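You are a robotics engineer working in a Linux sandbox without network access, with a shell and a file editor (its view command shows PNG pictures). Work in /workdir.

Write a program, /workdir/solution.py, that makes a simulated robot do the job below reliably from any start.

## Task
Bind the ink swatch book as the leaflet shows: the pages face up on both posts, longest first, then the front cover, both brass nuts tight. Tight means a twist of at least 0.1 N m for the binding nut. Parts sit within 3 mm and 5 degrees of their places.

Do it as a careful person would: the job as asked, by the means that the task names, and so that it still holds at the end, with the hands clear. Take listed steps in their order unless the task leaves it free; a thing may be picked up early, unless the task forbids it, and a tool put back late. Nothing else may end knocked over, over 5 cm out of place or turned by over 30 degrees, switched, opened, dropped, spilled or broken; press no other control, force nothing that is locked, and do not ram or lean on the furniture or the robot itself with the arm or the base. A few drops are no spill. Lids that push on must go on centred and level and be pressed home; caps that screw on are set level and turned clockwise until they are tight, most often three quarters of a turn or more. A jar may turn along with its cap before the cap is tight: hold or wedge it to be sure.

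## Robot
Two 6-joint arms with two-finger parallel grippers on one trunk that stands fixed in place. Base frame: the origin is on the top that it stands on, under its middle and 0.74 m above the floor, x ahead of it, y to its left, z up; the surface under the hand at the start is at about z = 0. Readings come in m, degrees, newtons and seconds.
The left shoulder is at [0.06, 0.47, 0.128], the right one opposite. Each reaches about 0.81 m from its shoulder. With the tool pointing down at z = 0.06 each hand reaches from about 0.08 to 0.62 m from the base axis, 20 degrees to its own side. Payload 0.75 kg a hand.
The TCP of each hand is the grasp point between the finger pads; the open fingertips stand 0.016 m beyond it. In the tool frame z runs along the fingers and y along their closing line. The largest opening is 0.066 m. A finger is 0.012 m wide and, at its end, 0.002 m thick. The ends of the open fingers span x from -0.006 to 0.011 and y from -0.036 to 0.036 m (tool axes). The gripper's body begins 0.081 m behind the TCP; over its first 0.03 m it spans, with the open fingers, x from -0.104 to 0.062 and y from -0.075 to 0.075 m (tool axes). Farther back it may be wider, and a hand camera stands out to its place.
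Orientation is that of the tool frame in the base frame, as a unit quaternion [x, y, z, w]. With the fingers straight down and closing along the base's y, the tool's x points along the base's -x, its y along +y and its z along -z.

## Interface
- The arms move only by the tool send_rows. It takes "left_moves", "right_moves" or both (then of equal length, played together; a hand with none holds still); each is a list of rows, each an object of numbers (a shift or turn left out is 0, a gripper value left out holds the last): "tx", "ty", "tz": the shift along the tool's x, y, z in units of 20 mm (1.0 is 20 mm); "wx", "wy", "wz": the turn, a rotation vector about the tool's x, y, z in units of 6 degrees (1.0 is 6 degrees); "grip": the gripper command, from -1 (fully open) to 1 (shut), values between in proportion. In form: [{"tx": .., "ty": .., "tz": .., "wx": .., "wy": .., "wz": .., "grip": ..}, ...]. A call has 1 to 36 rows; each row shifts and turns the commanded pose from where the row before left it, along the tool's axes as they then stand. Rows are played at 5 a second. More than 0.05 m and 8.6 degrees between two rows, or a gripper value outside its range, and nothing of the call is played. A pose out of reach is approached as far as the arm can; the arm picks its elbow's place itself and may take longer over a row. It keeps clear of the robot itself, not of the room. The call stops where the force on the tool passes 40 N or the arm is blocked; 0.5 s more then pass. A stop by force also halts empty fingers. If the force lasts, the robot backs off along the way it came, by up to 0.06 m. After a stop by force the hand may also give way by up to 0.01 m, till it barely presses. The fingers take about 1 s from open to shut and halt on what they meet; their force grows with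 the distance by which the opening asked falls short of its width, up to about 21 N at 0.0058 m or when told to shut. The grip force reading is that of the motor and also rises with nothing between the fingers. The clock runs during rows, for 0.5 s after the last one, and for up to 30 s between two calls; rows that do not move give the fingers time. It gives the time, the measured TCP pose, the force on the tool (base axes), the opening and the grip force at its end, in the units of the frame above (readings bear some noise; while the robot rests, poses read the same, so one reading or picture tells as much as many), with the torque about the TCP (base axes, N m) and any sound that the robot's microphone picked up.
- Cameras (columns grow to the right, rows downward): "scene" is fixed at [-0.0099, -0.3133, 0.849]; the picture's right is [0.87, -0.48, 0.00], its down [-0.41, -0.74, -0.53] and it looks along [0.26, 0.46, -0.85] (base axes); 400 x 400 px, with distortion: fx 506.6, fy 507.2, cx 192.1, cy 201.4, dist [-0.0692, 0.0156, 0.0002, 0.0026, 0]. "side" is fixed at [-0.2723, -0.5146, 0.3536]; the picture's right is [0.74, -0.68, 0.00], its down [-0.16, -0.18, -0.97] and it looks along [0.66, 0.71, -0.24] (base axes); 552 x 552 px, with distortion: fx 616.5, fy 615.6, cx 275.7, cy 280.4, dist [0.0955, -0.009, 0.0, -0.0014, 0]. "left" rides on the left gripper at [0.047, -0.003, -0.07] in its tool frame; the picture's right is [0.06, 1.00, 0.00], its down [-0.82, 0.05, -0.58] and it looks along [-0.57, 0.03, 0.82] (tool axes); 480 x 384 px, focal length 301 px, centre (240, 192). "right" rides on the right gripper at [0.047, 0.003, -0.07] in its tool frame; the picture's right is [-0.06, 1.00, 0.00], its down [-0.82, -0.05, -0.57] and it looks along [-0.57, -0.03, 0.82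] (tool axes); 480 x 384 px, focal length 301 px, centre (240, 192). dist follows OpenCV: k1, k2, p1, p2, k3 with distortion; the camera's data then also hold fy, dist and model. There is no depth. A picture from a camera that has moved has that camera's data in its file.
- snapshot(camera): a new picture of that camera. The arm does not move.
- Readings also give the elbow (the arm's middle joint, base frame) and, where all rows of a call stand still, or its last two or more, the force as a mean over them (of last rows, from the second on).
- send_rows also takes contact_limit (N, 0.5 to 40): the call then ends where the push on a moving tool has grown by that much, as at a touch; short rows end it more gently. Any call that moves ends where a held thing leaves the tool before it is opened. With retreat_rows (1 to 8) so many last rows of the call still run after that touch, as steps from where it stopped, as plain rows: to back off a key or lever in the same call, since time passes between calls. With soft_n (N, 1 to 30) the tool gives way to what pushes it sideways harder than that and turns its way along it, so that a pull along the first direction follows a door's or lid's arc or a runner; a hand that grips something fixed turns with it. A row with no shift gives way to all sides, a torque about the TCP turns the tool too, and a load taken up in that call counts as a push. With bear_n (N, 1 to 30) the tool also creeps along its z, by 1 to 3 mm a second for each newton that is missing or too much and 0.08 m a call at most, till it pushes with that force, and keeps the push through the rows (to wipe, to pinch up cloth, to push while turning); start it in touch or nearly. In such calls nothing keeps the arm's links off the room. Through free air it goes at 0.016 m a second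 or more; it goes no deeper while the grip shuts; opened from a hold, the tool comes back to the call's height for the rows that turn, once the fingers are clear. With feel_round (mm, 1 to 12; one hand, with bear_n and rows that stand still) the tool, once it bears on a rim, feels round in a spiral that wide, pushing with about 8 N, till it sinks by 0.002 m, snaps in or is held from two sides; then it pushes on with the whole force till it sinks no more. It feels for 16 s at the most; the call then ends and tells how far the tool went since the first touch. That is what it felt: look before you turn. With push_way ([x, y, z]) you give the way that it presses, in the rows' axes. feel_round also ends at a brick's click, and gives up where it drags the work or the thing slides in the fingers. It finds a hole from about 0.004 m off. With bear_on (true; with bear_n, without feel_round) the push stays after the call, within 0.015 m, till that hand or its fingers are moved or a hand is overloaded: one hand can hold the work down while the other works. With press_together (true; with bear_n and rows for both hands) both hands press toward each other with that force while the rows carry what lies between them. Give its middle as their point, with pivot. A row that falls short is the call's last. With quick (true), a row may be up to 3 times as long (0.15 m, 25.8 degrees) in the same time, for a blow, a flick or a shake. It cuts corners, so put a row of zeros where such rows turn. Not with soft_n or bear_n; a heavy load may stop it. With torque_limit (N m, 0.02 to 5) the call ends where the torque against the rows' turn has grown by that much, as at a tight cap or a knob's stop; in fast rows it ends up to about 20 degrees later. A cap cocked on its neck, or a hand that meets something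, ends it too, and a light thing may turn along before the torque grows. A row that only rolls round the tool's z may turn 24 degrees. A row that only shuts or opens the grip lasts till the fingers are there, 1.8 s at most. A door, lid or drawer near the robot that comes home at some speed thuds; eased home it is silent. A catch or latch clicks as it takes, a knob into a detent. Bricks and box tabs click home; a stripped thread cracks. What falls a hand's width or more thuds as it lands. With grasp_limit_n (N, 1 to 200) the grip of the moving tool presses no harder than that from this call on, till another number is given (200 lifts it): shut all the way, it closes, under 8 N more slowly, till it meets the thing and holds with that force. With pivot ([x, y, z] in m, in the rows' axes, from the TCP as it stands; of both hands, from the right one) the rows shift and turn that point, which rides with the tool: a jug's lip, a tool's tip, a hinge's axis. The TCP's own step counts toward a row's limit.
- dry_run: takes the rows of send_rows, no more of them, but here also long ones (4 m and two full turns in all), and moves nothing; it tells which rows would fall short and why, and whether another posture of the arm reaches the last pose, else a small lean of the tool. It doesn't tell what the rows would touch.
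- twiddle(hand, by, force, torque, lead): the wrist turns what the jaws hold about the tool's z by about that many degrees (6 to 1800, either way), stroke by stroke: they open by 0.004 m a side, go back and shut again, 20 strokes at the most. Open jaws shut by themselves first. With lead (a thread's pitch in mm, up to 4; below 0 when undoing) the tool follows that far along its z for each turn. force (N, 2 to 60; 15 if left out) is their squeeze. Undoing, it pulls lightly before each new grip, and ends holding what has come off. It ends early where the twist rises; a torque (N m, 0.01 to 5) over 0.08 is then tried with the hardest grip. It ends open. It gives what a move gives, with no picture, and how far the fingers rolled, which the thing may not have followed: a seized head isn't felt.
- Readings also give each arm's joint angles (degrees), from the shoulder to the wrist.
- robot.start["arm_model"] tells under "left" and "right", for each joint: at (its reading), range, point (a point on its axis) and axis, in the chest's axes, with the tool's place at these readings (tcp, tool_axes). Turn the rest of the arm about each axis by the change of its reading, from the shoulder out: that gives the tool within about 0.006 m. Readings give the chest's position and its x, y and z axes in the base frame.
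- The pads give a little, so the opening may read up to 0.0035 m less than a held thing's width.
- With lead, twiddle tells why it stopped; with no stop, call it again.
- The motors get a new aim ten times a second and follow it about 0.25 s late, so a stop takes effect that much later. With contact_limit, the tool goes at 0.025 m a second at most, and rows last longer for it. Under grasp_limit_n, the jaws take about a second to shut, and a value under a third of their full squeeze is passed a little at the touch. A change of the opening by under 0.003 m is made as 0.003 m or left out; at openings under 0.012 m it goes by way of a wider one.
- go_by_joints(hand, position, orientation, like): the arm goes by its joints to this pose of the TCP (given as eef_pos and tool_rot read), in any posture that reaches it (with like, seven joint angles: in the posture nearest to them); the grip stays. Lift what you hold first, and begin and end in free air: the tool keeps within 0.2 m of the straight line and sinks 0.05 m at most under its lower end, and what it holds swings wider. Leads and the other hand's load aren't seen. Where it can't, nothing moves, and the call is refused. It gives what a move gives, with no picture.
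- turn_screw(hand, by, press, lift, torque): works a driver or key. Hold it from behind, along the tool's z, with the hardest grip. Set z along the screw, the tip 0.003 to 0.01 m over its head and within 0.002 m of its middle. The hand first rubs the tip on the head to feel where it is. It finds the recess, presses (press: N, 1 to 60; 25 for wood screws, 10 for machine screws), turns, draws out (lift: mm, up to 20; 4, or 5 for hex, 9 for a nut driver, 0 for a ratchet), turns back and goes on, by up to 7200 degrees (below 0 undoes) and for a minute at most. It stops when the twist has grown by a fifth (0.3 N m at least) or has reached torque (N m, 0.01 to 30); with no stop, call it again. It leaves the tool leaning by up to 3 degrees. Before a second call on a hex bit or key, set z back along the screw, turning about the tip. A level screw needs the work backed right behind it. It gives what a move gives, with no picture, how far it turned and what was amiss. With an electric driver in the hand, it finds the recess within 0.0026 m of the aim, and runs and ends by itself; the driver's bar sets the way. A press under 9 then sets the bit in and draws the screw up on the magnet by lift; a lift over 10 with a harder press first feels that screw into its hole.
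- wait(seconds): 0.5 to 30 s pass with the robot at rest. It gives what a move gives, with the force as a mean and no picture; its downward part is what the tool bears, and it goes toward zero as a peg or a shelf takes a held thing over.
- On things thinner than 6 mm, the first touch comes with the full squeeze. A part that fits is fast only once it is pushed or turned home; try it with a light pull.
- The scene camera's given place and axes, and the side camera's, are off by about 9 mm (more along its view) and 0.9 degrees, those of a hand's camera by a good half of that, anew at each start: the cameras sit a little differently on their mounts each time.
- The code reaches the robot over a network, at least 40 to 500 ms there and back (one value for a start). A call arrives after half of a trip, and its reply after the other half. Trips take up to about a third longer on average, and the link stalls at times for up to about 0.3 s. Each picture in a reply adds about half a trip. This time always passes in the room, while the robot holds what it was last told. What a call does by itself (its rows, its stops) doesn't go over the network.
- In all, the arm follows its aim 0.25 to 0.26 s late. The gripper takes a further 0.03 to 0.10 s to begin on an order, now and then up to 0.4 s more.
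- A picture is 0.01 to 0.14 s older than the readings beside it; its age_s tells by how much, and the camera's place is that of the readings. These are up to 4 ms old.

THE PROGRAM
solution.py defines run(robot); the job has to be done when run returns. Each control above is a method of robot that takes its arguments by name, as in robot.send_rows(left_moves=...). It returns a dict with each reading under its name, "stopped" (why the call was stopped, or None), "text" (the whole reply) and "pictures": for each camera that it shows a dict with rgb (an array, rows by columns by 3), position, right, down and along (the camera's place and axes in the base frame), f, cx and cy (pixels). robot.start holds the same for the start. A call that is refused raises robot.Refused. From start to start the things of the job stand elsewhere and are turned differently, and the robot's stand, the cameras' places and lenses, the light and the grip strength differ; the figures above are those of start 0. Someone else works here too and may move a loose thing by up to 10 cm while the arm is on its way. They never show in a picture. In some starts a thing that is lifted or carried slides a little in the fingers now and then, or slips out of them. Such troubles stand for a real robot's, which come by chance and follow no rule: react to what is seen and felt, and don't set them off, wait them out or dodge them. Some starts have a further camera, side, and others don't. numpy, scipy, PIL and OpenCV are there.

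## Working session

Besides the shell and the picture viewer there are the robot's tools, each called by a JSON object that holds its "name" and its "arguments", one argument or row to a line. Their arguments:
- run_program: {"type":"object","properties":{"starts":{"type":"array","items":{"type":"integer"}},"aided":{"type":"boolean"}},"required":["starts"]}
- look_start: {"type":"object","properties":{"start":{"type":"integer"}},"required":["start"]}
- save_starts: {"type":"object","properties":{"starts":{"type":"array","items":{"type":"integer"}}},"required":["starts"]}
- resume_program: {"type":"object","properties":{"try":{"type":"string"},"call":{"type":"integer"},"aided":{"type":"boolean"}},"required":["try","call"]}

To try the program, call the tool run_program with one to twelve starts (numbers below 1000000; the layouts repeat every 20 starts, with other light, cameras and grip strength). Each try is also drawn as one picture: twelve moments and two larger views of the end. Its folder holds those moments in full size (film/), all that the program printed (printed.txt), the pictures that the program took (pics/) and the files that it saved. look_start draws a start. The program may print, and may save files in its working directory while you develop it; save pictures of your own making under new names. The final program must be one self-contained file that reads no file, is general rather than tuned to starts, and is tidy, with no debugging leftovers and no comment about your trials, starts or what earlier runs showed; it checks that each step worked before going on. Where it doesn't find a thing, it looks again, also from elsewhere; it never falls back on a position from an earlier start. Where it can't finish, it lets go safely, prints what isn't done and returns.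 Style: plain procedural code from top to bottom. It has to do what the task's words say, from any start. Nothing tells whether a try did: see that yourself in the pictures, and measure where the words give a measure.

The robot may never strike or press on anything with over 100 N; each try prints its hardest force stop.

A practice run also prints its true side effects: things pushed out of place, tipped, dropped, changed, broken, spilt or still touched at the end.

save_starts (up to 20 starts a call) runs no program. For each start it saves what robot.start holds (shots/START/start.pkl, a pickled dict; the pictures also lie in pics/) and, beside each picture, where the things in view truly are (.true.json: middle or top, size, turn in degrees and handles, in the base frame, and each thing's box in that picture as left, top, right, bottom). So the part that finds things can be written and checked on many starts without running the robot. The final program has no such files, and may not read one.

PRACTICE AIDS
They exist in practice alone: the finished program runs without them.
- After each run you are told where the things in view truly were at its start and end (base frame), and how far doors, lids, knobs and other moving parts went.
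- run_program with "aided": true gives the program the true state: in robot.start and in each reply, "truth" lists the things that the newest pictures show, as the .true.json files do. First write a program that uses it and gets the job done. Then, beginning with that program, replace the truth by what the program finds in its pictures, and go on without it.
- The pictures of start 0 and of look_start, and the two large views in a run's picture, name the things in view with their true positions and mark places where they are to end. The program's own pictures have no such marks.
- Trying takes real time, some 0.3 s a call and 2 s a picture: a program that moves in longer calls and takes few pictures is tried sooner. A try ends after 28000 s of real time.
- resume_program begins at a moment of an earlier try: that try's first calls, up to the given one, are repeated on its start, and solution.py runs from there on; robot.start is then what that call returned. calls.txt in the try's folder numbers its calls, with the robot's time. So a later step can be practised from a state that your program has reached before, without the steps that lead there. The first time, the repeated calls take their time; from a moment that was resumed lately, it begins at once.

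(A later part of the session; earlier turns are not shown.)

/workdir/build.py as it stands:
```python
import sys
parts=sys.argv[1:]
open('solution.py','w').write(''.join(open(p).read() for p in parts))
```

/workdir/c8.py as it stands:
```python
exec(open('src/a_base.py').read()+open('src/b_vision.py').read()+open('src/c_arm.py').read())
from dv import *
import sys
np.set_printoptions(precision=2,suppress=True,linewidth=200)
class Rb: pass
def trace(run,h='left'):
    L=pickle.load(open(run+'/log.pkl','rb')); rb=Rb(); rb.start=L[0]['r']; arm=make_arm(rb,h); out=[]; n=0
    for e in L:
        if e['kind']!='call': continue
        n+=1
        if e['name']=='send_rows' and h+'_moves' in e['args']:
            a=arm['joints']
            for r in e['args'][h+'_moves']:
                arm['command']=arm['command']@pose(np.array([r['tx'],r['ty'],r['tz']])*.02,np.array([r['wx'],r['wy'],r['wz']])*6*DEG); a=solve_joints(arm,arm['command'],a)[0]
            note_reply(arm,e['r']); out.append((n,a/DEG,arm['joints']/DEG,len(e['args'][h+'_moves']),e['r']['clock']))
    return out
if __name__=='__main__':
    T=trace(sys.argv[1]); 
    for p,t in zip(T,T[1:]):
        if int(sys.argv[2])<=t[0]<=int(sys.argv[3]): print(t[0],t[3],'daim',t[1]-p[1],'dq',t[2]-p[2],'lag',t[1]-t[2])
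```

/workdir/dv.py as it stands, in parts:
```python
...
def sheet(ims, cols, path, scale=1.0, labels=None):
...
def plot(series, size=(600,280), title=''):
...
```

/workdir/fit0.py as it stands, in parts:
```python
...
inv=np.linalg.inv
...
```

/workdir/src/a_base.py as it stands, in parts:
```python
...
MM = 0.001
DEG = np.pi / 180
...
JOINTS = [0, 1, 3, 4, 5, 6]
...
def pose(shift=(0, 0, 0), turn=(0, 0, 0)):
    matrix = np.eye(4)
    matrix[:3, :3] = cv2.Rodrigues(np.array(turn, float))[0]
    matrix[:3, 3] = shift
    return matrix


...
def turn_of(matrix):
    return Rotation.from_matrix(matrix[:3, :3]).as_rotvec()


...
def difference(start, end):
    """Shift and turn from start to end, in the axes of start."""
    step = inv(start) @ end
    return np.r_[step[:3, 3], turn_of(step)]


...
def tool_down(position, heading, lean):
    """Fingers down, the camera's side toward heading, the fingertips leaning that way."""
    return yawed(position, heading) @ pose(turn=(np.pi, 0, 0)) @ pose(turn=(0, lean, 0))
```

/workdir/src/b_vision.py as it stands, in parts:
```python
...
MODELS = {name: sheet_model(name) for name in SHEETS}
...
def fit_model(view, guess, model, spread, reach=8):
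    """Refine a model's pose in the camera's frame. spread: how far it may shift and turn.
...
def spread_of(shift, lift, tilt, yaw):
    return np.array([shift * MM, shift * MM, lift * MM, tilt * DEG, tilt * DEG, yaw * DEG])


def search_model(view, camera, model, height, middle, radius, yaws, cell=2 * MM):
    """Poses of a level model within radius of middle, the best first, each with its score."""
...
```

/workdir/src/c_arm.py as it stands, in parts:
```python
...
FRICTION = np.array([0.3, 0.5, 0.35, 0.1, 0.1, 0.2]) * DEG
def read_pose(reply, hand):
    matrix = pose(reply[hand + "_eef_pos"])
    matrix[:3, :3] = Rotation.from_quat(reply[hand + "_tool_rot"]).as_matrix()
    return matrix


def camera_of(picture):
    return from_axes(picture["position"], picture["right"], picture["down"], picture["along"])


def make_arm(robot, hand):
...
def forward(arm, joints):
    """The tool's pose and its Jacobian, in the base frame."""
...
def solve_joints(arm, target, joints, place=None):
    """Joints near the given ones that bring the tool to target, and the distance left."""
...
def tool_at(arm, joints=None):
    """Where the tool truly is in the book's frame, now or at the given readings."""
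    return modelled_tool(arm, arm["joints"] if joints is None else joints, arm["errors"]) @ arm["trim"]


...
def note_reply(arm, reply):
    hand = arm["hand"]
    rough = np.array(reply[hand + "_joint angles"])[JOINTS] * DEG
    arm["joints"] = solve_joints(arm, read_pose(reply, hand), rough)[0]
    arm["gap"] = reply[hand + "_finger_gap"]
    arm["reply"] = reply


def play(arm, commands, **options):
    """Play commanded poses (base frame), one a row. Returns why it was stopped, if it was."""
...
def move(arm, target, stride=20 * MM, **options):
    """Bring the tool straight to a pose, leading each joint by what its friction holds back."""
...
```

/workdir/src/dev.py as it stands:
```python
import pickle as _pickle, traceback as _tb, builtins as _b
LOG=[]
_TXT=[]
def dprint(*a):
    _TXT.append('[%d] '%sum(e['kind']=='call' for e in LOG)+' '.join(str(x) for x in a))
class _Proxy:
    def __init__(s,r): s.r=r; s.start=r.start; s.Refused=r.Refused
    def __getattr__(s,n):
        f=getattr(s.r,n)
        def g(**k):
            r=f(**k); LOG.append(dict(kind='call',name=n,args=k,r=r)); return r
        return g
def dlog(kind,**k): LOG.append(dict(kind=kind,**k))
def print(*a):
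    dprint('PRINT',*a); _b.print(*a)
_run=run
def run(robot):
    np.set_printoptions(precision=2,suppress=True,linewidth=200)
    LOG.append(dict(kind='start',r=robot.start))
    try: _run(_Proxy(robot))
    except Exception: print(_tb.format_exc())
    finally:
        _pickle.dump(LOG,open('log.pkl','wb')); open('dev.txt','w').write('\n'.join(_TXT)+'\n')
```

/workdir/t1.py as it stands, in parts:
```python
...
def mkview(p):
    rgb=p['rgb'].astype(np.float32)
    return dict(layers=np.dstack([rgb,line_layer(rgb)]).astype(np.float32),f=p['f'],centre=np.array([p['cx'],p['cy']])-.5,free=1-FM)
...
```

```bash
cd /workdir; cat runs/008_start0/dev.txt runs/008_start5/dev.txt | cut -c1-170
```

```text
[40] cur    descent rms [0.46 0.74 0.69 0.15 0.22 0.27] max lat 1.70 hold rms [0.88 0.6  1.27]
[79] still  descent rms [0.69 0.64 0.82 0.24 0.19 0.17] max lat 2.01 hold rms [0.98 0.76 1.64]
[118] half   descent rms [0.79 0.56 0.7  0.23 0.23 0.22] max lat 1.81 hold rms [0.97 0.78 1.3 ]
[157] none   descent rms [0.86 0.72 0.89 0.13 0.22 0.16] max lat 2.58 hold rms [1.21 0.84 1.24]
[196] gain   descent rms [0.54 0.65 0.66 0.25 0.1  0.25] max lat 1.69 hold rms [0.21 0.62 0.66]
[235] micro  descent rms [0.52 0.55 0.75 0.35 0.51 0.16] max lat 1.57 hold rms [0.35 0.39 0.32]
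[274] cur    descent rms [0.86 0.87 1.46 0.25 0.2  0.11] max lat 2.09 hold rms [0.7  0.73 0.77]
[313] still  descent rms [0.73 0.77 1.28 0.24 0.16 0.18] max lat 2.01 hold rms [0.38 0.88 0.88]
[352] half   descent rms [0.79 0.52 1.39 0.23 0.24 0.07] max lat 1.94 hold rms [0.61 1.09 2.03]
[391] none   descent rms [0.6  0.8  2.46 0.32 0.13 0.22] max lat 1.74 hold rms [0.45 1.7  2.53]
[430] gain   descent rms [0.48 0.49 1.73 0.23 0.17 0.13] max lat 1.13 hold rms [0.33 0.94 1.49]
[469] micro  descent rms [0.51 0.6  2.28 0.46 0.44 0.12] max lat 1.24 hold rms [0.87 0.79 0.82]
[40] cur    descent rms [0.69 0.45 0.56 0.18 0.22 0.23] max lat 1.60 hold rms [1.09 0.58 0.95]
[79] still  descent rms [1.11 0.73 1.18 0.29 0.24 0.23] max lat 2.98 hold rms [1.19 0.66 1.14]
[118] half   descent rms [0.67 0.48 0.85 0.16 0.17 0.3 ] max lat 1.55 hold rms [0.74 0.53 1.22]
[157] none   descent rms [1.07 0.61 1.06 0.2  0.21 0.36] max lat 2.16 hold rms [1.61 1.11 2.58]
[196] gain   descent rms [0.64 0.44 0.49 0.12 0.11 0.2 ] max lat 1.87 hold rms [0.64 0.34 0.67]
[235] micro  descent rms [0.48 0.48 0.52 0.71 0.52 0.24] max lat 1.55 hold rms [0.4  0.57 1.51]
[274] cur    descent rms [0.83 0.62 1.58 0.18 0.14 0.12] max lat 1.63 hold rms [0.66 0.72 0.89]
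[313] still  descent rms [0.97 1.39 1.22 0.35 0.18 0.17] max lat 2.90 hold rms [0.49 1.17 1.19]
[352] half   descent rms [0.43 0.56 1.55 0.22 0.14 0.21] max lat 1.31 hold rms [0.64 0.79 1.93]
[391] none   descent rms [0.99 0.54 2.27 0.25 0.17 0.12] max lat 2.04 hold rms [0.56 0.4  2.38]
[430] gain   descent rms [0.65 0.4  1.62 0.23 0.15 0.17] max lat 1.78 hold rms [0.57 0.87 0.87]
[469] micro  descent rms [0.59 0.58 1.94 0.47 0.81 0.15] max lat 1.53 hold rms [0.88 0.65 1.04]
```

```bash
cd /workdir && cat > c9.py <<'E'
from c8 import *
T=trace('runs/008_start0')
n=np.array([t[0] for t in T]); a=np.array([t[1] for t in T]); q=np.array([t[2] for t in T]); lag=a-q
ims=[plot([np.c_[n,lag[:,j]][(n>lo)&(n<hi)] for j in js],(700,220),str(js)) for lo,hi in((118,160),(352,392)) for js in((0,3,5),(1,2,4))]
T=trace('runs/005_start5'); n2=np.array([t[0] for t in T]); lag2=np.array([t[1]-t[2] for t in T])
ims+=[plot([np.c_[n2,lag2[:,j]][(n2<92)] for j in js],(700,220),str(js)) for js in((0,3,5),(1,2,4))]
sheet(ims,2,'v/a.png')
m=(n>5)&(n<235); print(np.corrcoef(np.diff(lag[m],axis=0).T)); print(np.diff(lag[m],axis=0).std(0))
m=(n>240); print(np.corrcoef(np.diff(lag[m],axis=0).T)); print(np.diff(lag[m],axis=0).std(0))
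m=(n2>4)&(n2<90); print(np.corrcoef(np.diff(lag2[m],axis=0).T))
E
python3 c9.py
```

```text
[[ 1.    0.22 -0.1  -0.16 -0.11  0.2 ]
 [ 0.22  1.   -0.07  0.    0.08  0.02]
 [-0.1  -0.07  1.    0.31 -0.44 -0.15]
 [-0.16  0.    0.31  1.   -0.22 -0.77]
 [-0.11  0.08 -0.44 -0.22  1.    0.17]
 [ 0.2   0.02 -0.15 -0.77  0.17  1.  ]]
[0.31 0.4  0.44 0.29 0.26 0.41]
[[ 1.   -0.18  0.17 -0.09 -0.07  0.55]
 [-0.18  1.   -0.41  0.16  0.27 -0.18]
 [ 0.17 -0.41  1.   -0.   -0.57  0.14]
 [-0.09  0.16 -0.    1.   -0.02 -0.3 ]
 [-0.07  0.27 -0.57 -0.02  1.   -0.11]
 [ 0.55 -0.18  0.14 -0.3  -0.11  1.  ]]
[0.28 0.54 0.51 0.17 0.34 0.29]
[[ 1.    0.18  0.08 -0.51 -0.14  0.7 ]
 [ 0.18  1.   -0.24  0.02  0.41  0.03]
 [ 0.08 -0.24  1.    0.19 -0.48 -0.15]
 [-0.51  0.02  0.19  1.   -0.03 -0.77]
 [-0.14  0.41 -0.48 -0.03  1.    0.07]
 [ 0.7   0.03 -0.15 -0.77  0.07  1.  ]]
```

View /workdir/v/a.png

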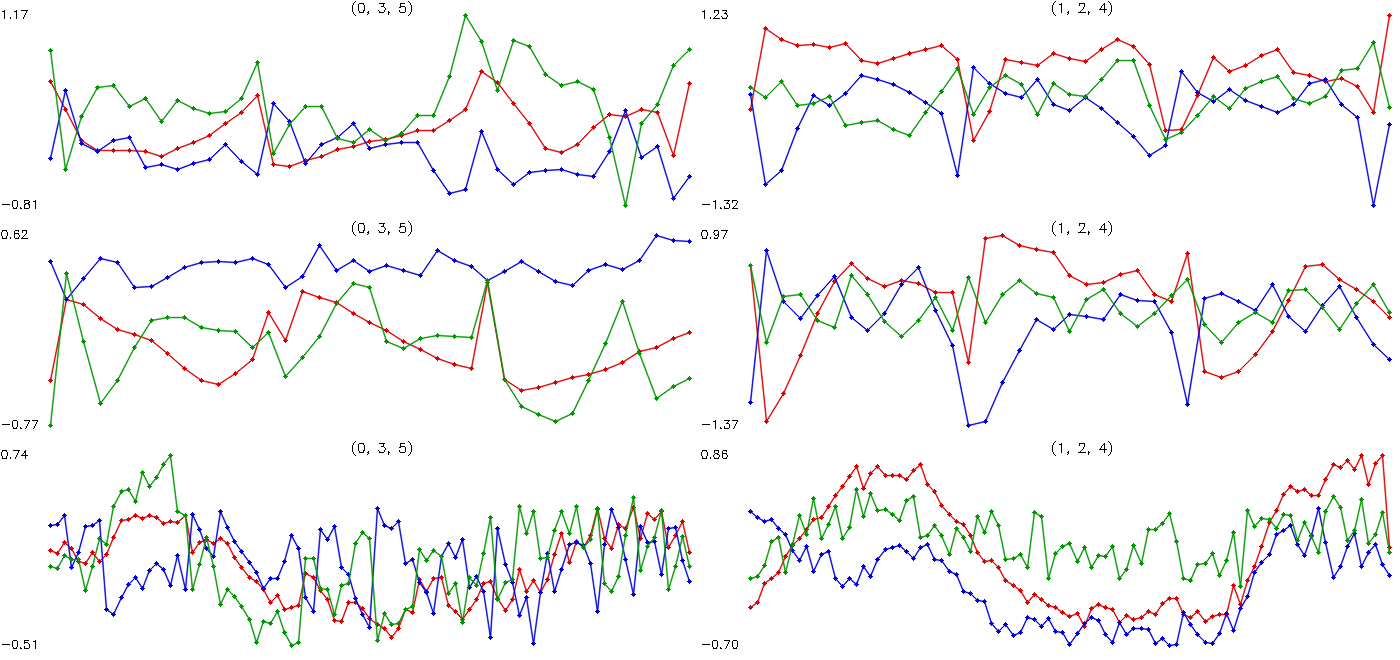

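```bash
cd /workdir && cat > exp_step.py <<'E'
def run(robot):
    L=make_arm(robot,'left')
    move(L,tool_down((0.26,0.12,0.10),-90*DEG,25*DEG)); play(L,[L['command']]*3)
    aim=solve_joints(L,L['command'],L['joints'])[0]
    def log(tag): dlog('s',tag=tag,aim=solve_joints(L,L['command'],aim)[0],q=L['joints'],ja=np.array(L['reply']['left_joint angles'])[JOINTS]*DEG)
    for j,s,n in ((4,.03,40),(4,-.15,24),(3,.05,30),(5,.05,30)):
        for k in range(n):
            aim=aim.copy(); aim[j]+=s*DEG; play(L,[forward(L,aim)[0]]); log(f'j{j} {s}')
    for k in range(40):
        play(L,[pose((0,.0002,0))@L['command']]); log('ty')
E
python3 build.py src/a_base.py src/b_vision.py src/c_arm.py exp_step.py src/dev.py
cat > c6.py <<'E'
from dv import *
import sys
L=[e for e in pickle.load(open(sys.argv[1]+'/log.pkl','rb')) if e['kind']=='s']; ims=[]
for t in dict.fromkeys(e['tag'] for e in L):
    g=lambda k:np.degrees([e[k] for e in L if e['tag']==t]); a,q,ja=g('aim'),g('q'),g('ja')
    j=int(t[1]) if t[0]=='j' else 4
    ims.append(plot([a[:,j]-a[0,j],q[:,j]-a[0,j],ja[:,j]-a[0,j]],(650,200),t)); ims.append(plot([(q-a)[:,k]-(q-a)[0,k] for k in range(6)],(650,200),'lags r b g o m c'))
sheet(ims,2,'v/a.png')
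E
```

```text
(no output)
```

{"name": "run_program", "arguments": {
  "starts": [0]
}}

```text
start 0: the program ran to its end; ended at 159 s after 166 calls; force stops 0; side effects: none; picture: runs/009_start0/film.png
truly, at the start (base frame, m): purple swatch page middle [0.318, -0.085, 0.017], turned -88.0 degrees; blue swatch page middle [0.22, 0.345, 0.017], turned -93.0 degrees; green swatch page middle [0.416, -0.085, 0.017], turned -89.0 degrees; yellow swatch page middle [0.416, 0.345, 0.017], turned -87.0 degrees; pink swatch page middle [0.22, -0.085, 0.017], turned -92.0 degrees; red swatch page middle [0.318, 0.345, 0.017], turned -91.0 degrees; front cover middle [0.418, 0.13, 0.017], turned -90.0 degrees; binding nut middle [0.343, 0.175, 0.012], turned 90.0 degrees; binding nut middle [0.343, 0.085, 0.012], turned 90.0 degrees; grey project board middle [0.318, 0.13, 0.008], turned -90.0 degrees; back cover middle [0.258, 0.13, 0.023], turned -90.0 degrees; swatch book leaflet middle [0.584, 0.146, 0.133], turned -90.0 degrees
truly, at the end (base frame, m): purple swatch page middle [0.318, -0.085, 0.017], turned -88.0 degrees; blue swatch page middle [0.22, 0.345, 0.017], turned -93.0 degrees; green swatch page middle [0.416, -0.085, 0.017], turned -89.0 degrees; yellow swatch page middle [0.416, 0.345, 0.017], turned -87.0 degrees; pink swatch page middle [0.22, -0.085, 0.017], turned -92.0 degrees; red swatch page middle [0.318, 0.345, 0.017], turned -91.0 degrees; front cover middle [0.418, 0.13, 0.017], turned -90.0 degrees; binding nut middle [0.343, 0.175, 0.012], turned 90.0 degrees; binding nut middle [0.343, 0.085, 0.012], turned 90.0 degrees; back cover middle [0.258, 0.13, 0.023], turned -90.0 degrees; grey project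 board middle [0.318, 0.13, 0.008], turned -90.0 degrees; swatch book leaflet middle [0.584, 0.146, 0.133], turned -90.0 degrees
```

```bash
cd /workdir && python3 c6.py runs/009_start0
```

```text
(no output)
```

View /workdir/v/a.png

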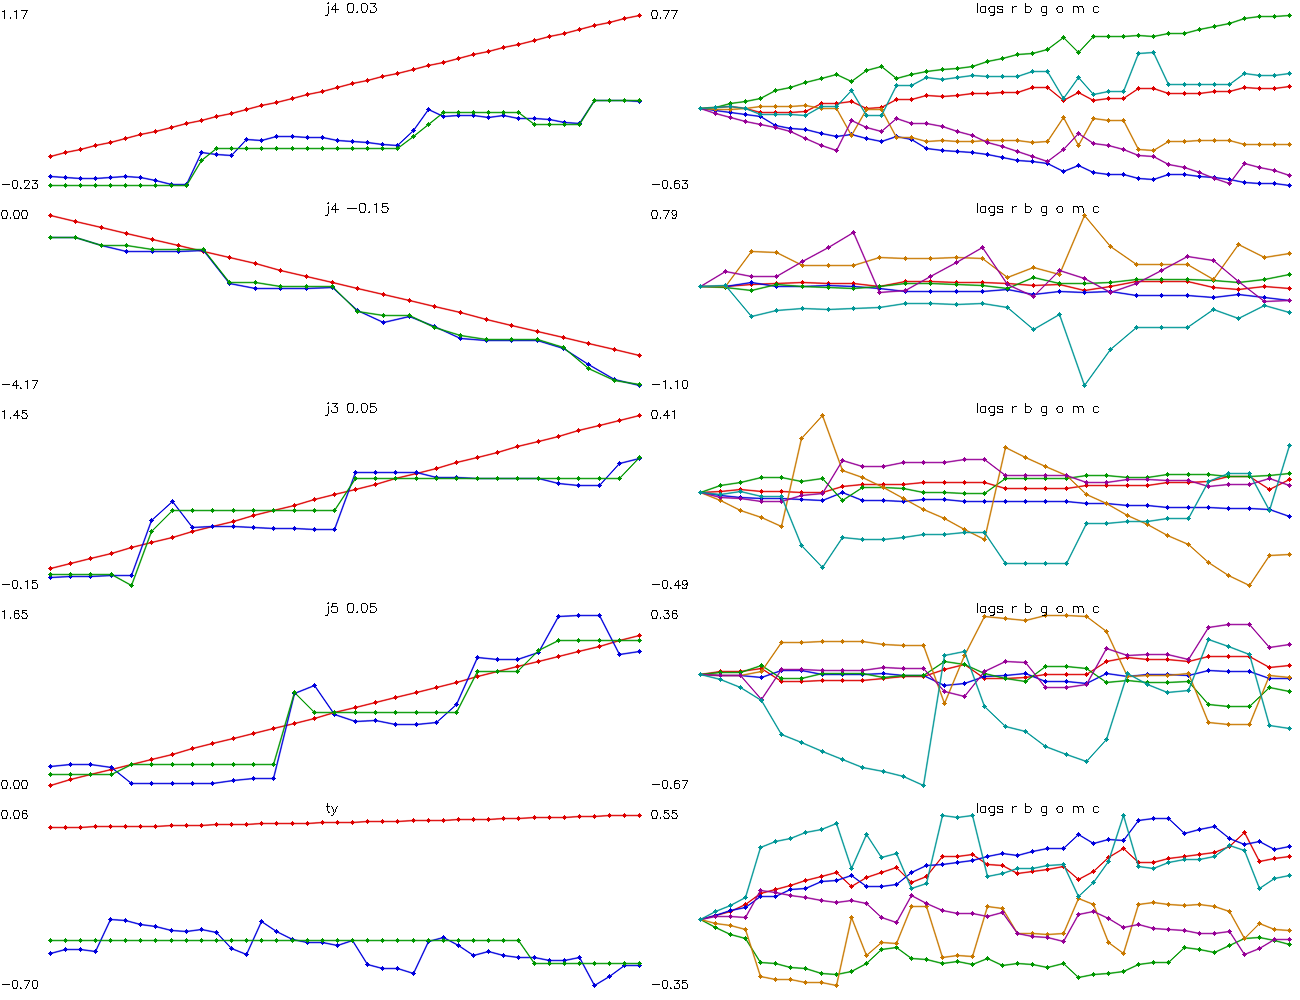

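```bash
cd /workdir && cat > c10.py <<'E'
from c8 import *
def cmds(run,h='left'):
    L=pickle.load(open(run+'/log.pkl','rb')); rb=Rb(); rb.start=L[0]['r']; arm=make_arm(rb,h); out=[]; c0=arm['command']
    for e in L:
        if e['kind']=='call' and e['name']=='send_rows' and h+'_moves' in e['args']:
            for r in e['args'][h+'_moves']:
                arm['command']=arm['command']@pose(np.array([r['tx'],r['ty'],r['tz']])*.02,np.array([r['wx'],r['wy'],r['wz']])*6*DEG)
            note_reply(arm,e['r']); a=solve_joints(arm,arm['command'],arm['joints'])[0]
            out.append((arm['command'],a,arm['joints'],np.array(e['r'][h+'_joint angles'])[JOINTS]*DEG,inv(forward(arm,a)[1])))
    return c0,[np.array(x) for x in zip(*out)]
def gs(R,i,j,d):
    a=np.round(R[:,:,i],d); b=np.round(R[:,:,j],d); a/=norm(a,axis=1,keepdims=True); b-=a*(a*b).sum(1,keepdims=True); b/=norm(b,axis=1,keepdims=True)
    M=np.zeros_like(R); M[:,:,i]=a; M[:,:,j]=b; k=3-i-j; M[:,:,k]=np.cross(M[:,:,(k+1)%3],M[:,:,(k+2)%3]); return M
def svd(R):
    u,s,v=np.linalg.svd(np.round(R,2)); return u@v
H={'none':lambda R:R,'svd':svd,'quat2':lambda R:Rotation.from_quat(np.round(Rotation.from_matrix(R).as_quat(),2)).as_matrix(),
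   'rv2':lambda R:Rotation.from_rotvec(np.round(Rotation.from_matrix(R).as_rotvec(),2)).as_matrix()}
for i in range(3):
    for j in range(3):
        if i!=j: H['gs%d%d'%(i,j)]=lambda R,i=i,j=j:gs(R,i,j,2)
if __name__=='__main__':
  for run,sl in (('runs/009_start0',slice(3,None)),('runs/005_start5',slice(3,90))):
    c0,(C,A,Q,JA,Ji)=cmds(run); C,A,Q,JA,Ji=C[sl],A[sl],Q[sl],JA[sl],Ji[sl]
    print(run,c0[:3,:3].round(4).tolist())
    for name,f in H.items():
        best=(9,)
        for o in np.stack(np.meshgrid(*[np.arange(-.3,.31,.1)]*3),-1).reshape(-1,3):
            R=Rotation.from_rotvec(o*DEG).as_matrix()@C[:,:3,:3]
            d=Rotation.from_matrix(f(R)@R.transpose(0,2,1)).as_rotvec()
            lag=(A+np.einsum('nij,nj->ni',Ji[:,:,3:],d)-JA)/DEG; s=np.diff(lag,axis=0).std(0)
            if s[3:].sum()<best[0]: best=(s[3:].sum(),o,s)
        print('  ',name,best[1],best[2])
E
python3 c10.py
```

```text
runs/009_start0 [[-0.9999, 0.0041, -0.016], [0.0039, 0.9998, 0.018], [0.016, 0.018, -0.9997]]
   none [-0.3 -0.3 -0.3] [0.03 0.03 0.04 0.11 0.09 0.11]
   svd [ 0.2 -0.3 -0.3] [0.06 0.05 0.08 0.16 0.14 0.16]
   quat2 [ 0.3 -0.2  0.3] [0.05 0.08 0.14 0.18 0.25 0.2 ]
   rv2 [-0.2  0.   0. ] [0.05 0.05 0.08 0.18 0.13 0.18]
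   gs01 [ 0.2 -0.3 -0.3] [0.07 0.06 0.09 0.19 0.16 0.21]
   gs02 [ 0.2 -0.2  0.3] [0.06 0.06 0.09 0.19 0.15 0.21]
   gs10 [ 0.2 -0.3 -0.3] [0.07 0.06 0.09 0.19 0.16 0.19]
   gs12 [ 0.2 -0.3 -0.3] [0.07 0.06 0.1  0.2  0.16 0.2 ]
   gs20 [ 0.2  0.2 -0.1] [0.06 0.07 0.11 0.18 0.17 0.2 ]
   gs21 [ 0.2  0.1 -0.3] [0.07 0.07 0.1  0.2  0.16 0.2 ]
runs/005_start5 [[-0.9999, 0.0081, -0.0139], [0.0079, 0.9998, 0.0201], [0.0141, 0.0199, -0.9997]]
   none [-0.3 -0.3 -0.3] [0.1  0.08 0.09 0.21 0.18 0.18]
   svd [ 0.3  0.1 -0.1] [0.14 0.12 0.16 0.3  0.26 0.34]
   quat2 [ 0.3 -0.3  0.1] [0.16 0.24 0.38 0.42 0.63 0.37]
   rv2 [ 0.   0.3 -0.1] [0.12 0.13 0.18 0.27 0.3  0.27]
   gs01 [0.3 0.1 0.3] [0.16 0.14 0.19 0.39 0.31 0.43]
   gs02 [-0.2  0.2 -0.2] [0.15 0.16 0.28 0.37 0.43 0.38]
   gs10 [ 0.3  0.1 -0.1] [0.16 0.15 0.2  0.38 0.32 0.33]
   gs12 [ 0.3  0.1 -0.2] [0.16 0.16 0.21 0.36 0.33 0.32]
   gs20 [ 0.3  0.  -0.2] [0.19 0.15 0.2  0.41 0.35 0.42]
   gs21 [ 0.2  0.1 -0.3] [0.16 0.16 0.25 0.35 0.41 0.4 ]
```

```bash
cd /workdir && cat > exp_step.py <<'E'
def run(robot):
    L=make_arm(robot,'left')
    move(L,tool_down((0.26,0.14,0.11),-90*DEG,25*DEG)); play(L,[L['command']]*3); note_reply(L,robot.wait(seconds=20))
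    aim=solve_joints(L,L['command'],L['joints'])[0]
    def log(tag):
        p=robot.snapshot(camera='left')['pictures']['left']
        dlog('s',tag=tag,cmd=L['command'],T=read_pose(L['reply'],'left'),J=forward(L,np.array(L['reply']['left_joint angles'])[JOINTS]*DEG)[0],p=p,seat=L['seat'])
    for j,s,n in ((5,.06,22),(4,-.08,22),(3,.08,18)):
        for k in range(n):
            aim=aim.copy(); aim[j]+=s*DEG; play(L,[forward(L,aim)[0]]); log(f'j{j} {s}')
E
python3 build.py src/a_base.py src/b_vision.py src/c_arm.py exp_step.py src/dev.py
cat > c11.py <<'E'
from t1 import *
exec(open('src/c_arm.py').read())
import sys
L=[e for e in pickle.load(open(sys.argv[1]+'/log.pkl','rb')) if e['kind']=='s']; ims=[]
v=mkview(L[0]['p']); C=camera_of(L[0]['p']); r=search_model(v,C,MODELS['jig'],0.006,np.array([.26,.13]),.05,np.radians(np.arange(-105,-74,3)))
T,n,sh=fit_model(v,inv(C)@r[0][1],MODELS['jig'],spread_of(10,10,3,5))
for e in L:
    v=mkview(e['p'])
    for k in range(2): T,n,sh=fit_model(v,T,MODELS['board'],spread_of(10,10,3,5),5)
    e['V']=inv(T)@inv(e['seat']); e['P']=camera_of(e['p'])@inv(e['seat'])
for t in dict.fromkeys(e['tag'] for e in L):
    E=[e for e in L if e['tag']==t]; D={k:np.array([difference(E[0][k],e[k]) for e in E]) for k in('cmd','T','J','V','P')}
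    ax=D['cmd'][-1,3:]/norm(D['cmd'][-1,3:]); ims.append(plot([d[:,3:]@ax/DEG for d in D.values()],(650,260),t+' rot: cmd r, read b, joints g, vision o, pic m'))
    ax=D['cmd'][-1,:3]/norm(D['cmd'][-1,:3]); ims.append(plot([d[:,:3]@ax/MM for d in list(D.values())[:4]],(650,260),t+' shift'))
sheet(ims,2,'v/a.png')
E
```

```text
(no output)
```

{"name": "run_program", "arguments": {
  "starts": [0]
}}

```text
start 0: the program ran to its end; ended at 104 s after 127 calls; force stops 0; side effects: none; picture: runs/010_start0/film.png
truly, at the start (base frame, m): purple swatch page middle [0.318, -0.085, 0.017], turned -88.0 degrees; blue swatch page middle [0.22, 0.345, 0.017], turned -93.0 degrees; green swatch page middle [0.416, -0.085, 0.017], turned -89.0 degrees; yellow swatch page middle [0.416, 0.345, 0.017], turned -87.0 degrees; pink swatch page middle [0.22, -0.085, 0.017], turned -92.0 degrees; red swatch page middle [0.318, 0.345, 0.017], turned -91.0 degrees; front cover middle [0.418, 0.13, 0.017], turned -90.0 degrees; binding nut middle [0.343, 0.175, 0.012], turned 90.0 degrees; binding nut middle [0.343, 0.085, 0.012], turned 90.0 degrees; grey project board middle [0.318, 0.13, 0.008], turned -90.0 degrees; back cover middle [0.258, 0.13, 0.023], turned -90.0 degrees; swatch book leaflet middle [0.584, 0.146, 0.133], turned -90.0 degrees
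truly, at the end (base frame, m): purple swatch page middle [0.318, -0.085, 0.017], turned -88.0 degrees; blue swatch page middle [0.22, 0.345, 0.017], turned -93.0 degrees; green swatch page middle [0.416, -0.085, 0.017], turned -89.0 degrees; yellow swatch page middle [0.416, 0.345, 0.017], turned -87.0 degrees; pink swatch page middle [0.22, -0.085, 0.017], turned -92.0 degrees; red swatch page middle [0.318, 0.345, 0.017], turned -91.0 degrees; front cover middle [0.418, 0.13, 0.017], turned -90.0 degrees; binding nut middle [0.343, 0.175, 0.012], turned 90.0 degrees; binding nut middle [0.343, 0.085, 0.012], turned 90.0 degrees; back cover middle [0.258, 0.13, 0.023], turned -90.0 degrees; grey project board middle [0.318, 0.13, 0.008], turned -90.0 degrees; swatch book leaflet middle [0.584, 0.146, 0.133], turned -90.0 degrees
```

```bash
cd /workdir && python3 c11.py runs/010_start0
```

```text
(no output)
```

View /workdir/v/a.png

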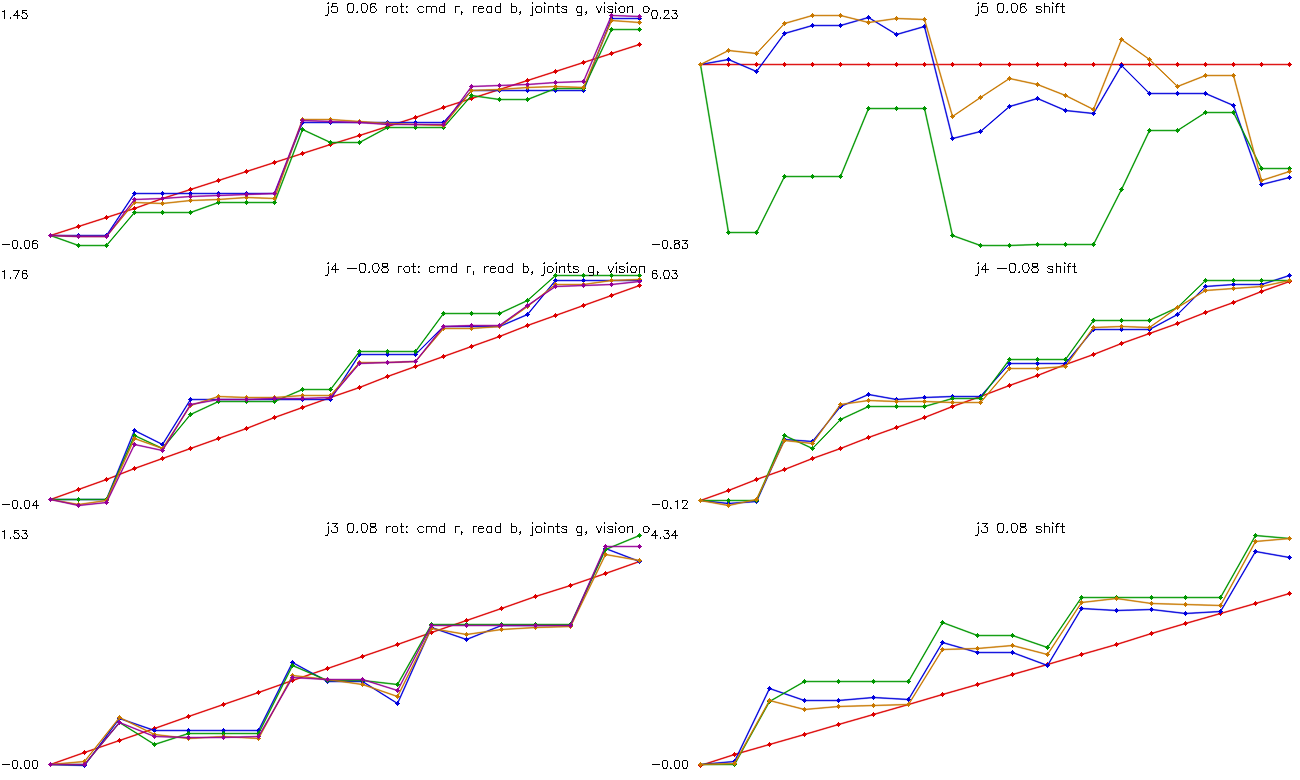

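```bash
cd /workdir
cat >> c11.py <<'E'
np.set_printoptions(precision=3,suppress=True,linewidth=220)
for a,b in zip(L[:44],L[1:44]):
    d=b['T'][:3,:3]@difference(a['V'],b['V'])[3:]/DEG; R=b['cmd'][:3,:3]
    print('*' if norm(d)>.1 else ' ',d.round(2),R.T.ravel()*100,Rotation.from_matrix(R).as_euler('xyz',degrees=True).round(2))
E
python3 c11.py runs/010_start0 | cut -c1-170
```

```text
  [ 0.04 -0.01 -0.  ] [   0.139  -90.458   42.63  -100.      -0.121    0.068   -0.01   -42.63   -90.458] [179.96 -25.23 -89.91]
  [ 0.01 -0.02  0.  ] [   0.243  -90.458   42.63  -100.      -0.216    0.113   -0.01   -42.63   -90.458] [179.93 -25.23 -89.85]
* [-0.26  0.21  0.15] [  0.348 -90.457  42.63  -99.999  -0.311   0.157  -0.01  -42.63  -90.458] [179.9  -25.23 -89.78]
  [ 0.02 -0.01  0.  ] [  0.453 -90.457  42.63  -99.999  -0.405   0.202  -0.01  -42.63  -90.458] [179.87 -25.23 -89.71]
  [-0.    0.01  0.02] [  0.557 -90.457  42.63  -99.998  -0.5     0.247  -0.01  -42.63  -90.458] [179.84 -25.23 -89.65]
  [-0.01  0.    0.  ] [  0.662 -90.456  42.629 -99.998  -0.595   0.291  -0.01  -42.63  -90.458] [179.82 -25.23 -89.58]
  [0.   0.01 0.01] [  0.767 -90.455  42.629 -99.997  -0.689   0.336  -0.01  -42.63  -90.458] [179.79 -25.23 -89.51]
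  [ 0.02 -0.03  0.  ] [  0.872 -90.455  42.629 -99.996  -0.784   0.381  -0.01  -42.63  -90.458] [179.76 -25.23 -89.45]
* [0.2  0.19 0.49] [  0.976 -90.454  42.628 -99.995  -0.879   0.426  -0.01  -42.63  -90.458] [179.73 -25.23 -89.38]
  [-0.01 -0.01  0.  ] [  1.081 -90.453  42.628 -99.994  -0.973   0.47   -0.011 -42.63  -90.458] [179.7  -25.23 -89.32]
  [-0.   -0.02 -0.  ] [  1.186 -90.452  42.627 -99.993  -1.068   0.515  -0.011 -42.63  -90.458] [179.67 -25.23 -89.25]
  [-0.02 -0.01 -0.  ] [  1.29  -90.45   42.627 -99.992  -1.163   0.56   -0.011 -42.63  -90.458] [179.65 -25.23 -89.18]
  [-0.   -0.   -0.01] [  1.395 -90.449  42.626 -99.99   -1.257   0.604  -0.011 -42.63  -90.458] [179.62 -25.23 -89.12]
  [-0.01 -0.   -0.  ] [  1.5   -90.448  42.626 -99.989  -1.352   0.649  -0.011 -42.63  -90.458] [179.59 -25.23 -89.05]
* [-0.14  0.23  0.15] [  1.605 -90.446  42.625 -99.987  -1.447   0.694  -0.011 -42.63  -90.458] [179.56 -25.23 -88.98]
  [-0.    0.01 -0.  ] [  1.709 -90.445  42.624 -99.985  -1.541   0.739  -0.011 -42.63  -90.458] [179.53 -25.23 -88.92]
  [-0.03  0.01  0.01] [  1.814 -90.443  42.623 -99.984  -1.636   0.783  -0.011 -42.63  -90.458] [179.5  -25.23 -88.85]
  [ 0.01 -0.03  0.02] [  1.919 -90.441  42.622 -99.982  -1.731   0.828  -0.011 -42.63  -90.458] [179.48 -25.23 -88.78]
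  [-0.01  0.   -0.  ] [  2.023 -90.44   42.622 -99.98   -1.825   0.873  -0.011 -42.63  -90.458] [179.45 -25.23 -88.72]
* [0.23 0.09 0.45] [  2.128 -90.438  42.621 -99.977  -1.92    0.917  -0.011 -42.631 -90.458] [179.42 -25.23 -88.65]
  [-0.01 -0.03 -0.  ] [  2.233 -90.436  42.62  -99.975  -2.015   0.962  -0.011 -42.631 -90.458] [179.39 -25.23 -88.59]
  [-0.    0.01  0.  ] [  2.233 -90.398  42.699 -99.975  -2.061   0.864   0.099 -42.708 -90.422] [179.45 -25.28 -88.59]
  [-0.01  0.05 -0.03] [  2.233 -90.361  42.778 -99.975  -2.108   0.766   0.21  -42.784 -90.385] [179.51 -25.33 -88.58]
  [-0.03 -0.01  0.  ] [  2.233 -90.323  42.857 -99.975  -2.154   0.667   0.32  -42.861 -90.348] [179.58 -25.38 -88.58]
* [-0.1  -0.33  0.57] [  2.232 -90.286  42.936 -99.974  -2.201   0.569   0.431 -42.938 -90.311] [179.64 -25.43 -88.58]
  [ 0.03  0.07 -0.03] [  2.232 -90.248  43.016 -99.974  -2.248   0.471   0.542 -43.015 -90.274] [179.7  -25.48 -88.58]
* [-0.43 -0.01  0.18] [  2.232 -90.21   43.095 -99.973  -2.295   0.373   0.652 -43.091 -90.237] [179.76 -25.53 -88.58]
  [-0.03 -0.07  0.01] [  2.231 -90.172  43.174 -99.972  -2.342   0.275   0.763 -43.168 -90.2  ] [179.83 -25.58 -88.58]
  [-0.   -0.   -0.03] [  2.23  -90.135  43.253 -99.971  -2.389   0.177   0.874 -43.244 -90.162] [179.89 -25.63 -88.58]
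  [ 0.    0.   -0.01] [  2.23  -90.097  43.332 -99.97   -2.436   0.079   0.984 -43.321 -90.124] [179.95 -25.68 -88.58]
  [ 0.01 -0.03 -0.  ] [  2.229 -90.059  43.411 -99.969  -2.483  -0.019   1.095 -43.397 -90.086] [-179.99  -25.73  -88.58]
  [-0.02  0.02 -0.01] [  2.228 -90.021  43.49  -99.968  -2.53   -0.117   1.206 -43.473 -90.048] [-179.93  -25.78  -88.58]
* [-0.11 -0.25  0.05] [  2.227 -89.982  43.568 -99.967  -2.578  -0.215   1.316 -43.549 -90.01 ] [-179.86  -25.83  -88.58]
  [-0.02  0.01 -0.01] [  2.226 -89.944  43.647 -99.965  -2.625  -0.312   1.427 -43.625 -89.971] [-179.8   -25.88  -88.58]
  [-0.01  0.   -0.  ] [  2.225 -89.906  43.726 -99.963  -2.673  -0.41    1.537 -43.701 -89.933] [-179.74  -25.93  -88.58]
* [-0.17 -0.19  0.06] [  2.223 -89.868  43.805 -99.962  -2.72   -0.508   1.648 -43.777 -89.894] [-179.68  -25.98  -88.58]
  [ 0.01 -0.   -0.  ] [  2.222 -89.829  43.884 -99.96   -2.768  -0.605   1.759 -43.853 -89.855] [-179.61  -26.03  -88.58]
  [-0.01 -0.02 -0.01] [  2.22  -89.791  43.962 -99.958  -2.816  -0.703   1.869 -43.928 -89.815] [-179.55  -26.08  -88.58]
* [ 0.03 -0.25  0.01] [  2.219 -89.752  44.041 -99.956  -2.864  -0.801   1.98  -44.004 -89.776] [-179.49  -26.13  -88.58]
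* [-0.09 -0.14  0.04] [  2.217 -89.714  44.12  -99.954  -2.912  -0.898   2.09  -44.079 -89.737] [-179.43  -26.18  -88.58]
  [-0.01  0.01  0.  ] [  2.215 -89.675  44.198 -99.951  -2.96   -0.996   2.201 -44.155 -89.697] [-179.36  -26.23  -88.58]
  [-0.02 -0.04 -0.01] [  2.213 -89.636  44.277 -99.949  -3.008  -1.093   2.312 -44.23  -89.657] [-179.3   -26.28  -88.59]
  [-0.01 -0.   -0.01] [  2.211 -89.597  44.355 -99.946  -3.056  -1.191   2.422 -44.305 -89.617] [-179.24  -26.33  -88.59]
```

```bash
cd /workdir && cat > c12.py <<'E'
from c10 import *
def rv(R,s,flip):
    v=Rotation.from_matrix(R).as_rotvec()
    if flip: a=norm(v,axis=1,keepdims=True); v=v/a*(a-2*np.pi)
    return Rotation.from_rotvec(np.round(v/s)*s).as_matrix()
def eu(R,s,seq): return Rotation.from_euler(seq,np.round(Rotation.from_matrix(R).as_euler(seq)/s)*s).as_matrix()
D=np.diag([-1.,1,-1]); 
for run,sl in (('runs/010_start0',slice(3,None)),('runs/005_start5',slice(3,90))):
    c0,(C,A,Q,JA,Ji)=cmds(run); C,A,Q,JA,Ji=C[sl],A[sl],Q[sl],JA[sl],Ji[sl]; H={'none':lambda R:R}
    for s in (.01,.5*DEG,.6*DEG):
        for rn,Rf in (('I',np.eye(3)),('down',D),('down2',np.diag([1.,-1,-1])),('start',c0[:3,:3])):
            for fl in (0,1): H[f'rv{s:.4f} {rn} {fl}']=lambda R,s=s,Rf=Rf,fl=fl:rv(R@Rf.T,s,fl)@Rf
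        for seq in ('xyz','zyx','zyz','zxz','yxz','zxy','xzy','yzx'): H[f'eu{s:.4f} {seq}']=lambda R,s=s,seq=seq:eu(R,s,seq)
    out=[]
    for name,f in H.items():
        best=(9,)
        for o in np.stack(np.meshgrid(*[np.arange(-.15,.16,.075)]*3),-1).reshape(-1,3):
            R=Rotation.from_rotvec(o*DEG).as_matrix()@C[:,:3,:3]
            d=Rotation.from_matrix(f(R)@R.transpose(0,2,1)).as_rotvec()
            lag=(A+np.einsum('nij,nj->ni',Ji[:,:,3:],d)-JA)/DEG; s=np.diff(lag,axis=0).std(0)
            if s[3:].sum()<best[0]: best=(s[3:].sum(),name,o,s)
        out.append(best)
    for b in sorted(out,key=lambda b:b[0])[:4]: print(run,b)
E
python3 c12.py 2>&1 | grep -v -i warn | cut -c1-200
```

```text
runs/010_start0 (np.float64(0.4315227544584336), 'none', array([-0.15, -0.15, -0.15]), array([0.03, 0.02, 0.02, 0.17, 0.11, 0.15]))
runs/010_start0 (np.float64(0.4812015555354606), 'rv0.0100 down2 1', array([ 0.07, -0.07,  0.  ]), array([0.04, 0.04, 0.05, 0.18, 0.12, 0.19]))
runs/010_start0 (np.float64(0.4866190126719729), 'rv0.0087 down 1', array([ 0.15, -0.15, -0.15]), array([0.04, 0.04, 0.05, 0.18, 0.15, 0.16]))
runs/010_start0 (np.float64(0.4913606807252675), 'rv0.0087 down2 1', array([ 0.15,  0.15, -0.15]), array([0.05, 0.03, 0.05, 0.18, 0.11, 0.19]))
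runs/005_start5 (np.float64(0.56423896739944), 'none', array([-0.15, -0.15, -0.15]), array([0.1 , 0.08, 0.09, 0.21, 0.18, 0.18]))
runs/005_start5 (np.float64(0.6777630857042724), 'rv0.0087 start 1', array([0.  , 0.15, 0.  ]), array([0.1 , 0.09, 0.11, 0.24, 0.18, 0.25]))
runs/005_start5 (np.float64(0.6794986354339324), 'rv0.0087 down 1', array([-0.15,  0.  ,  0.  ]), array([0.11, 0.1 , 0.1 , 0.24, 0.2 , 0.25]))
runs/005_start5 (np.float64(0.7124969123242938), 'rv0.0100 down 1', array([0.07, 0.  , 0.15]), array([0.1 , 0.1 , 0.12, 0.25, 0.2 , 0.27]))
```

```bash
cd /workdir && cat > exp_ctl.py <<'E'
U6=np.repeat([MM,DEG],3)
def nudge(arm,shift,fr):
    J=forward(arm,arm['joints'])[1]; M=inv(J)[:,:3]
    def way(c): return np.clip(arm['way']+M@c/fr,-1,1)
    def res(c): c=c*MM; return np.r_[(c-J[:3]@((way(c)-arm['way'])*fr)-shift)/MM,.12*(c-shift)/MM]
    c=min((least_squares(res,shift/MM*k) for k in (1,4)),key=lambda r:r.cost).x*MM
    arm['way']=way(c); play(arm,[pose(c)@arm['command']])
def run(robot):
    L,R=make_arm(robot,'left'),make_arm(robot,'right'); move(R,tool_down((0.30,-0.42,0.15),90*DEG,25*DEG))
    F=FRICTION; B=np.array([1,1,1,.01,.01,.01]); rng=np.random.default_rng(1)
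    V={'plain.5':(F*1e-3,.5),'plain.9':(F*1e-3,.9),'model1':(F*B,1),'model.6':(F*B,.6),'mod7.8':(F*B*.7,.8)}
    for p,hd,lean in (((.26,.20,.06),-90,25),((.25,.02,.07),-170,0),((.26,.02,.06),-90,25)):
        for name,(fr,gain) in V.items():
            E=[];S=[]
            for rep in range(3):
                T=tool_down(np.array(p)+(0,0,.05)+rng.uniform(-.002,.002,3),hd*DEG,lean*DEG)
                move(L,pose(np.r_[rng.uniform(-.04,.04,2),.02])@T); move(L,pose((0,0,.008))@T); move(L,T)
                for k in range(10):
                    e=T[:3,3]-tool_at(L)[:3,3]; dz=-.0025*(k<8); T=pose((0,0,dz))@T
                    nudge(L,gain*e+(0,0,dz),fr)
                    t=tool_at(L); (E if k<8 else S).append(np.r_[(t[:3,3]-T[:3,3])/MM,turn_of(t@inv(T))/DEG])
            E=np.array(E).reshape(3,8,6)[:,2:].reshape(-1,6); S=np.array(S)
            dprint(name.ljust(8),'descent rms',np.sqrt((E**2).mean(0)),'max lat %.2f'%norm(E[:,:2],axis=1).max(),'hold rms',np.sqrt((S**2).mean(0))[:3])
E
python3 build.py src/a_base.py src/b_vision.py src/c_arm.py exp_ctl.py src/dev.py
```

```text
(no output)
```

{"name": "run_program", "arguments": {
  "starts": [0,5]
}}

```text
start 0: the program ran to its end; ended at 592 s after 586 calls; force stops 0; side effects: none; picture: runs/011_start0/film.png
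truly, at the start (base frame, m): purple swatch page middle [0.318, -0.085, 0.017], turned -88.0 degrees; blue swatch page middle [0.22, 0.345, 0.017], turned -93.0 degrees; green swatch page middle [0.416, -0.085, 0.017], turned -89.0 degrees; yellow swatch page middle [0.416, 0.345, 0.017], turned -87.0 degrees; pink swatch page middle [0.22, -0.085, 0.017], turned -92.0 degrees; red swatch page middle [0.318, 0.345, 0.017], turned -91.0 degrees; front cover middle [0.418, 0.13, 0.017], turned -90.0 degrees; binding nut middle [0.343, 0.175, 0.012], turned 90.0 degrees; binding nut middle [0.343, 0.085, 0.012], turned 90.0 degrees; grey project board middle [0.318, 0.13, 0.008], turned -90.0 degrees; back cover middle [0.258, 0.13, 0.023], turned -90.0 degrees; swatch book leaflet middle [0.584, 0.146, 0.133], turned -90.0 degrees
truly, at the end (base frame, m): purple swatch page middle [0.318, -0.085, 0.017], turned -88.0 degrees; blue swatch page middle [0.22, 0.345, 0.017], turned -93.0 degrees; green swatch page middle [0.416, -0.085, 0.017], turned -89.0 degrees; yellow swatch page middle [0.416, 0.345, 0.017], turned -87.0 degrees; pink swatch page middle [0.22, -0.085, 0.017], turned -92.0 degrees; red swatch page middle [0.318, 0.345, 0.017], turned -91.0 degrees; front cover middle [0.418, 0.13, 0.017], turned -90.0 degrees; binding nut middle [0.343, 0.175, 0.012], turned 90.0 degrees; binding nut middle [0.343, 0.085, 0.012], turned 90.0 degrees; back cover middle [0.258, 0.13, 0.023], turned -90.0 degrees; grey project board middle [0.318, 0.13, 0.008], turned -90.0 degrees; swatch book leaflet middle [0.584, 0.146, 0.133], turned -90.0 degrees

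start 5: the program ran to its end; ended at 561 s after 586 calls; force stops 0; side effects: none; picture: runs/011_start5/film.png
truly, at the start (base frame, m): purple swatch page middle [0.318, -0.185, 0.017], turned -88.0 degrees; blue swatch page middle [0.22, 0.245, 0.017], turned -93.0 degrees; green swatch page middle [0.416, -0.185, 0.017], turned -89.0 degrees; yellow swatch page middle [0.416, 0.245, 0.017], turned -87.0 degrees; pink swatch page middle [0.22, -0.185, 0.017], turned -92.0 degrees; red swatch page middle [0.318, 0.245, 0.017], turned -91.0 degrees; front cover middle [0.418, 0.03, 0.017], turned -90.0 degrees; binding nut middle [0.343, 0.075, 0.012], turned 90.0 degrees; binding nut middle [0.356, 0.01, 0.012], turned 154.0 degrees; grey project board middle [0.318, 0.03, 0.008], turned -90.0 degrees; back cover middle [0.258, 0.03, 0.023], turned -90.0 degrees; swatch book leaflet middle [0.586, 0.03, 0.133], turned -90.0 degrees
truly, at the end (base frame, m): purple swatch page middle [0.318, -0.185, 0.017], turned -88.0 degrees; blue swatch page middle [0.22, 0.245, 0.017], turned -93.0 degrees; green swatch page middle [0.416, -0.185, 0.017], turned -89.0 degrees; yellow swatch page middle [0.416, 0.245, 0.017], turned -87.0 degrees; pink swatch page middle [0.22, -0.185, 0.017], turned -92.0 degrees; red swatch page middle [0.318, 0.245, 0.017], turned -91.0 degrees; front cover middle [0.418, 0.03, 0.017], turned -90.0 degrees; binding nut middle [0.343, 0.075, 0.012], turned 90.0 degrees; binding nut middle [0.356, 0.01, 0.012], turned 154.0 degrees; back cover middle [0.258, 0.03, 0.023], turned -90.0 degrees; grey project board middle [0.318, 0.03, 0.008], turned -90.0 degrees; swatch book leaflet middle [0.586, 0.03,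 0.133], turned -90.0 degrees
```

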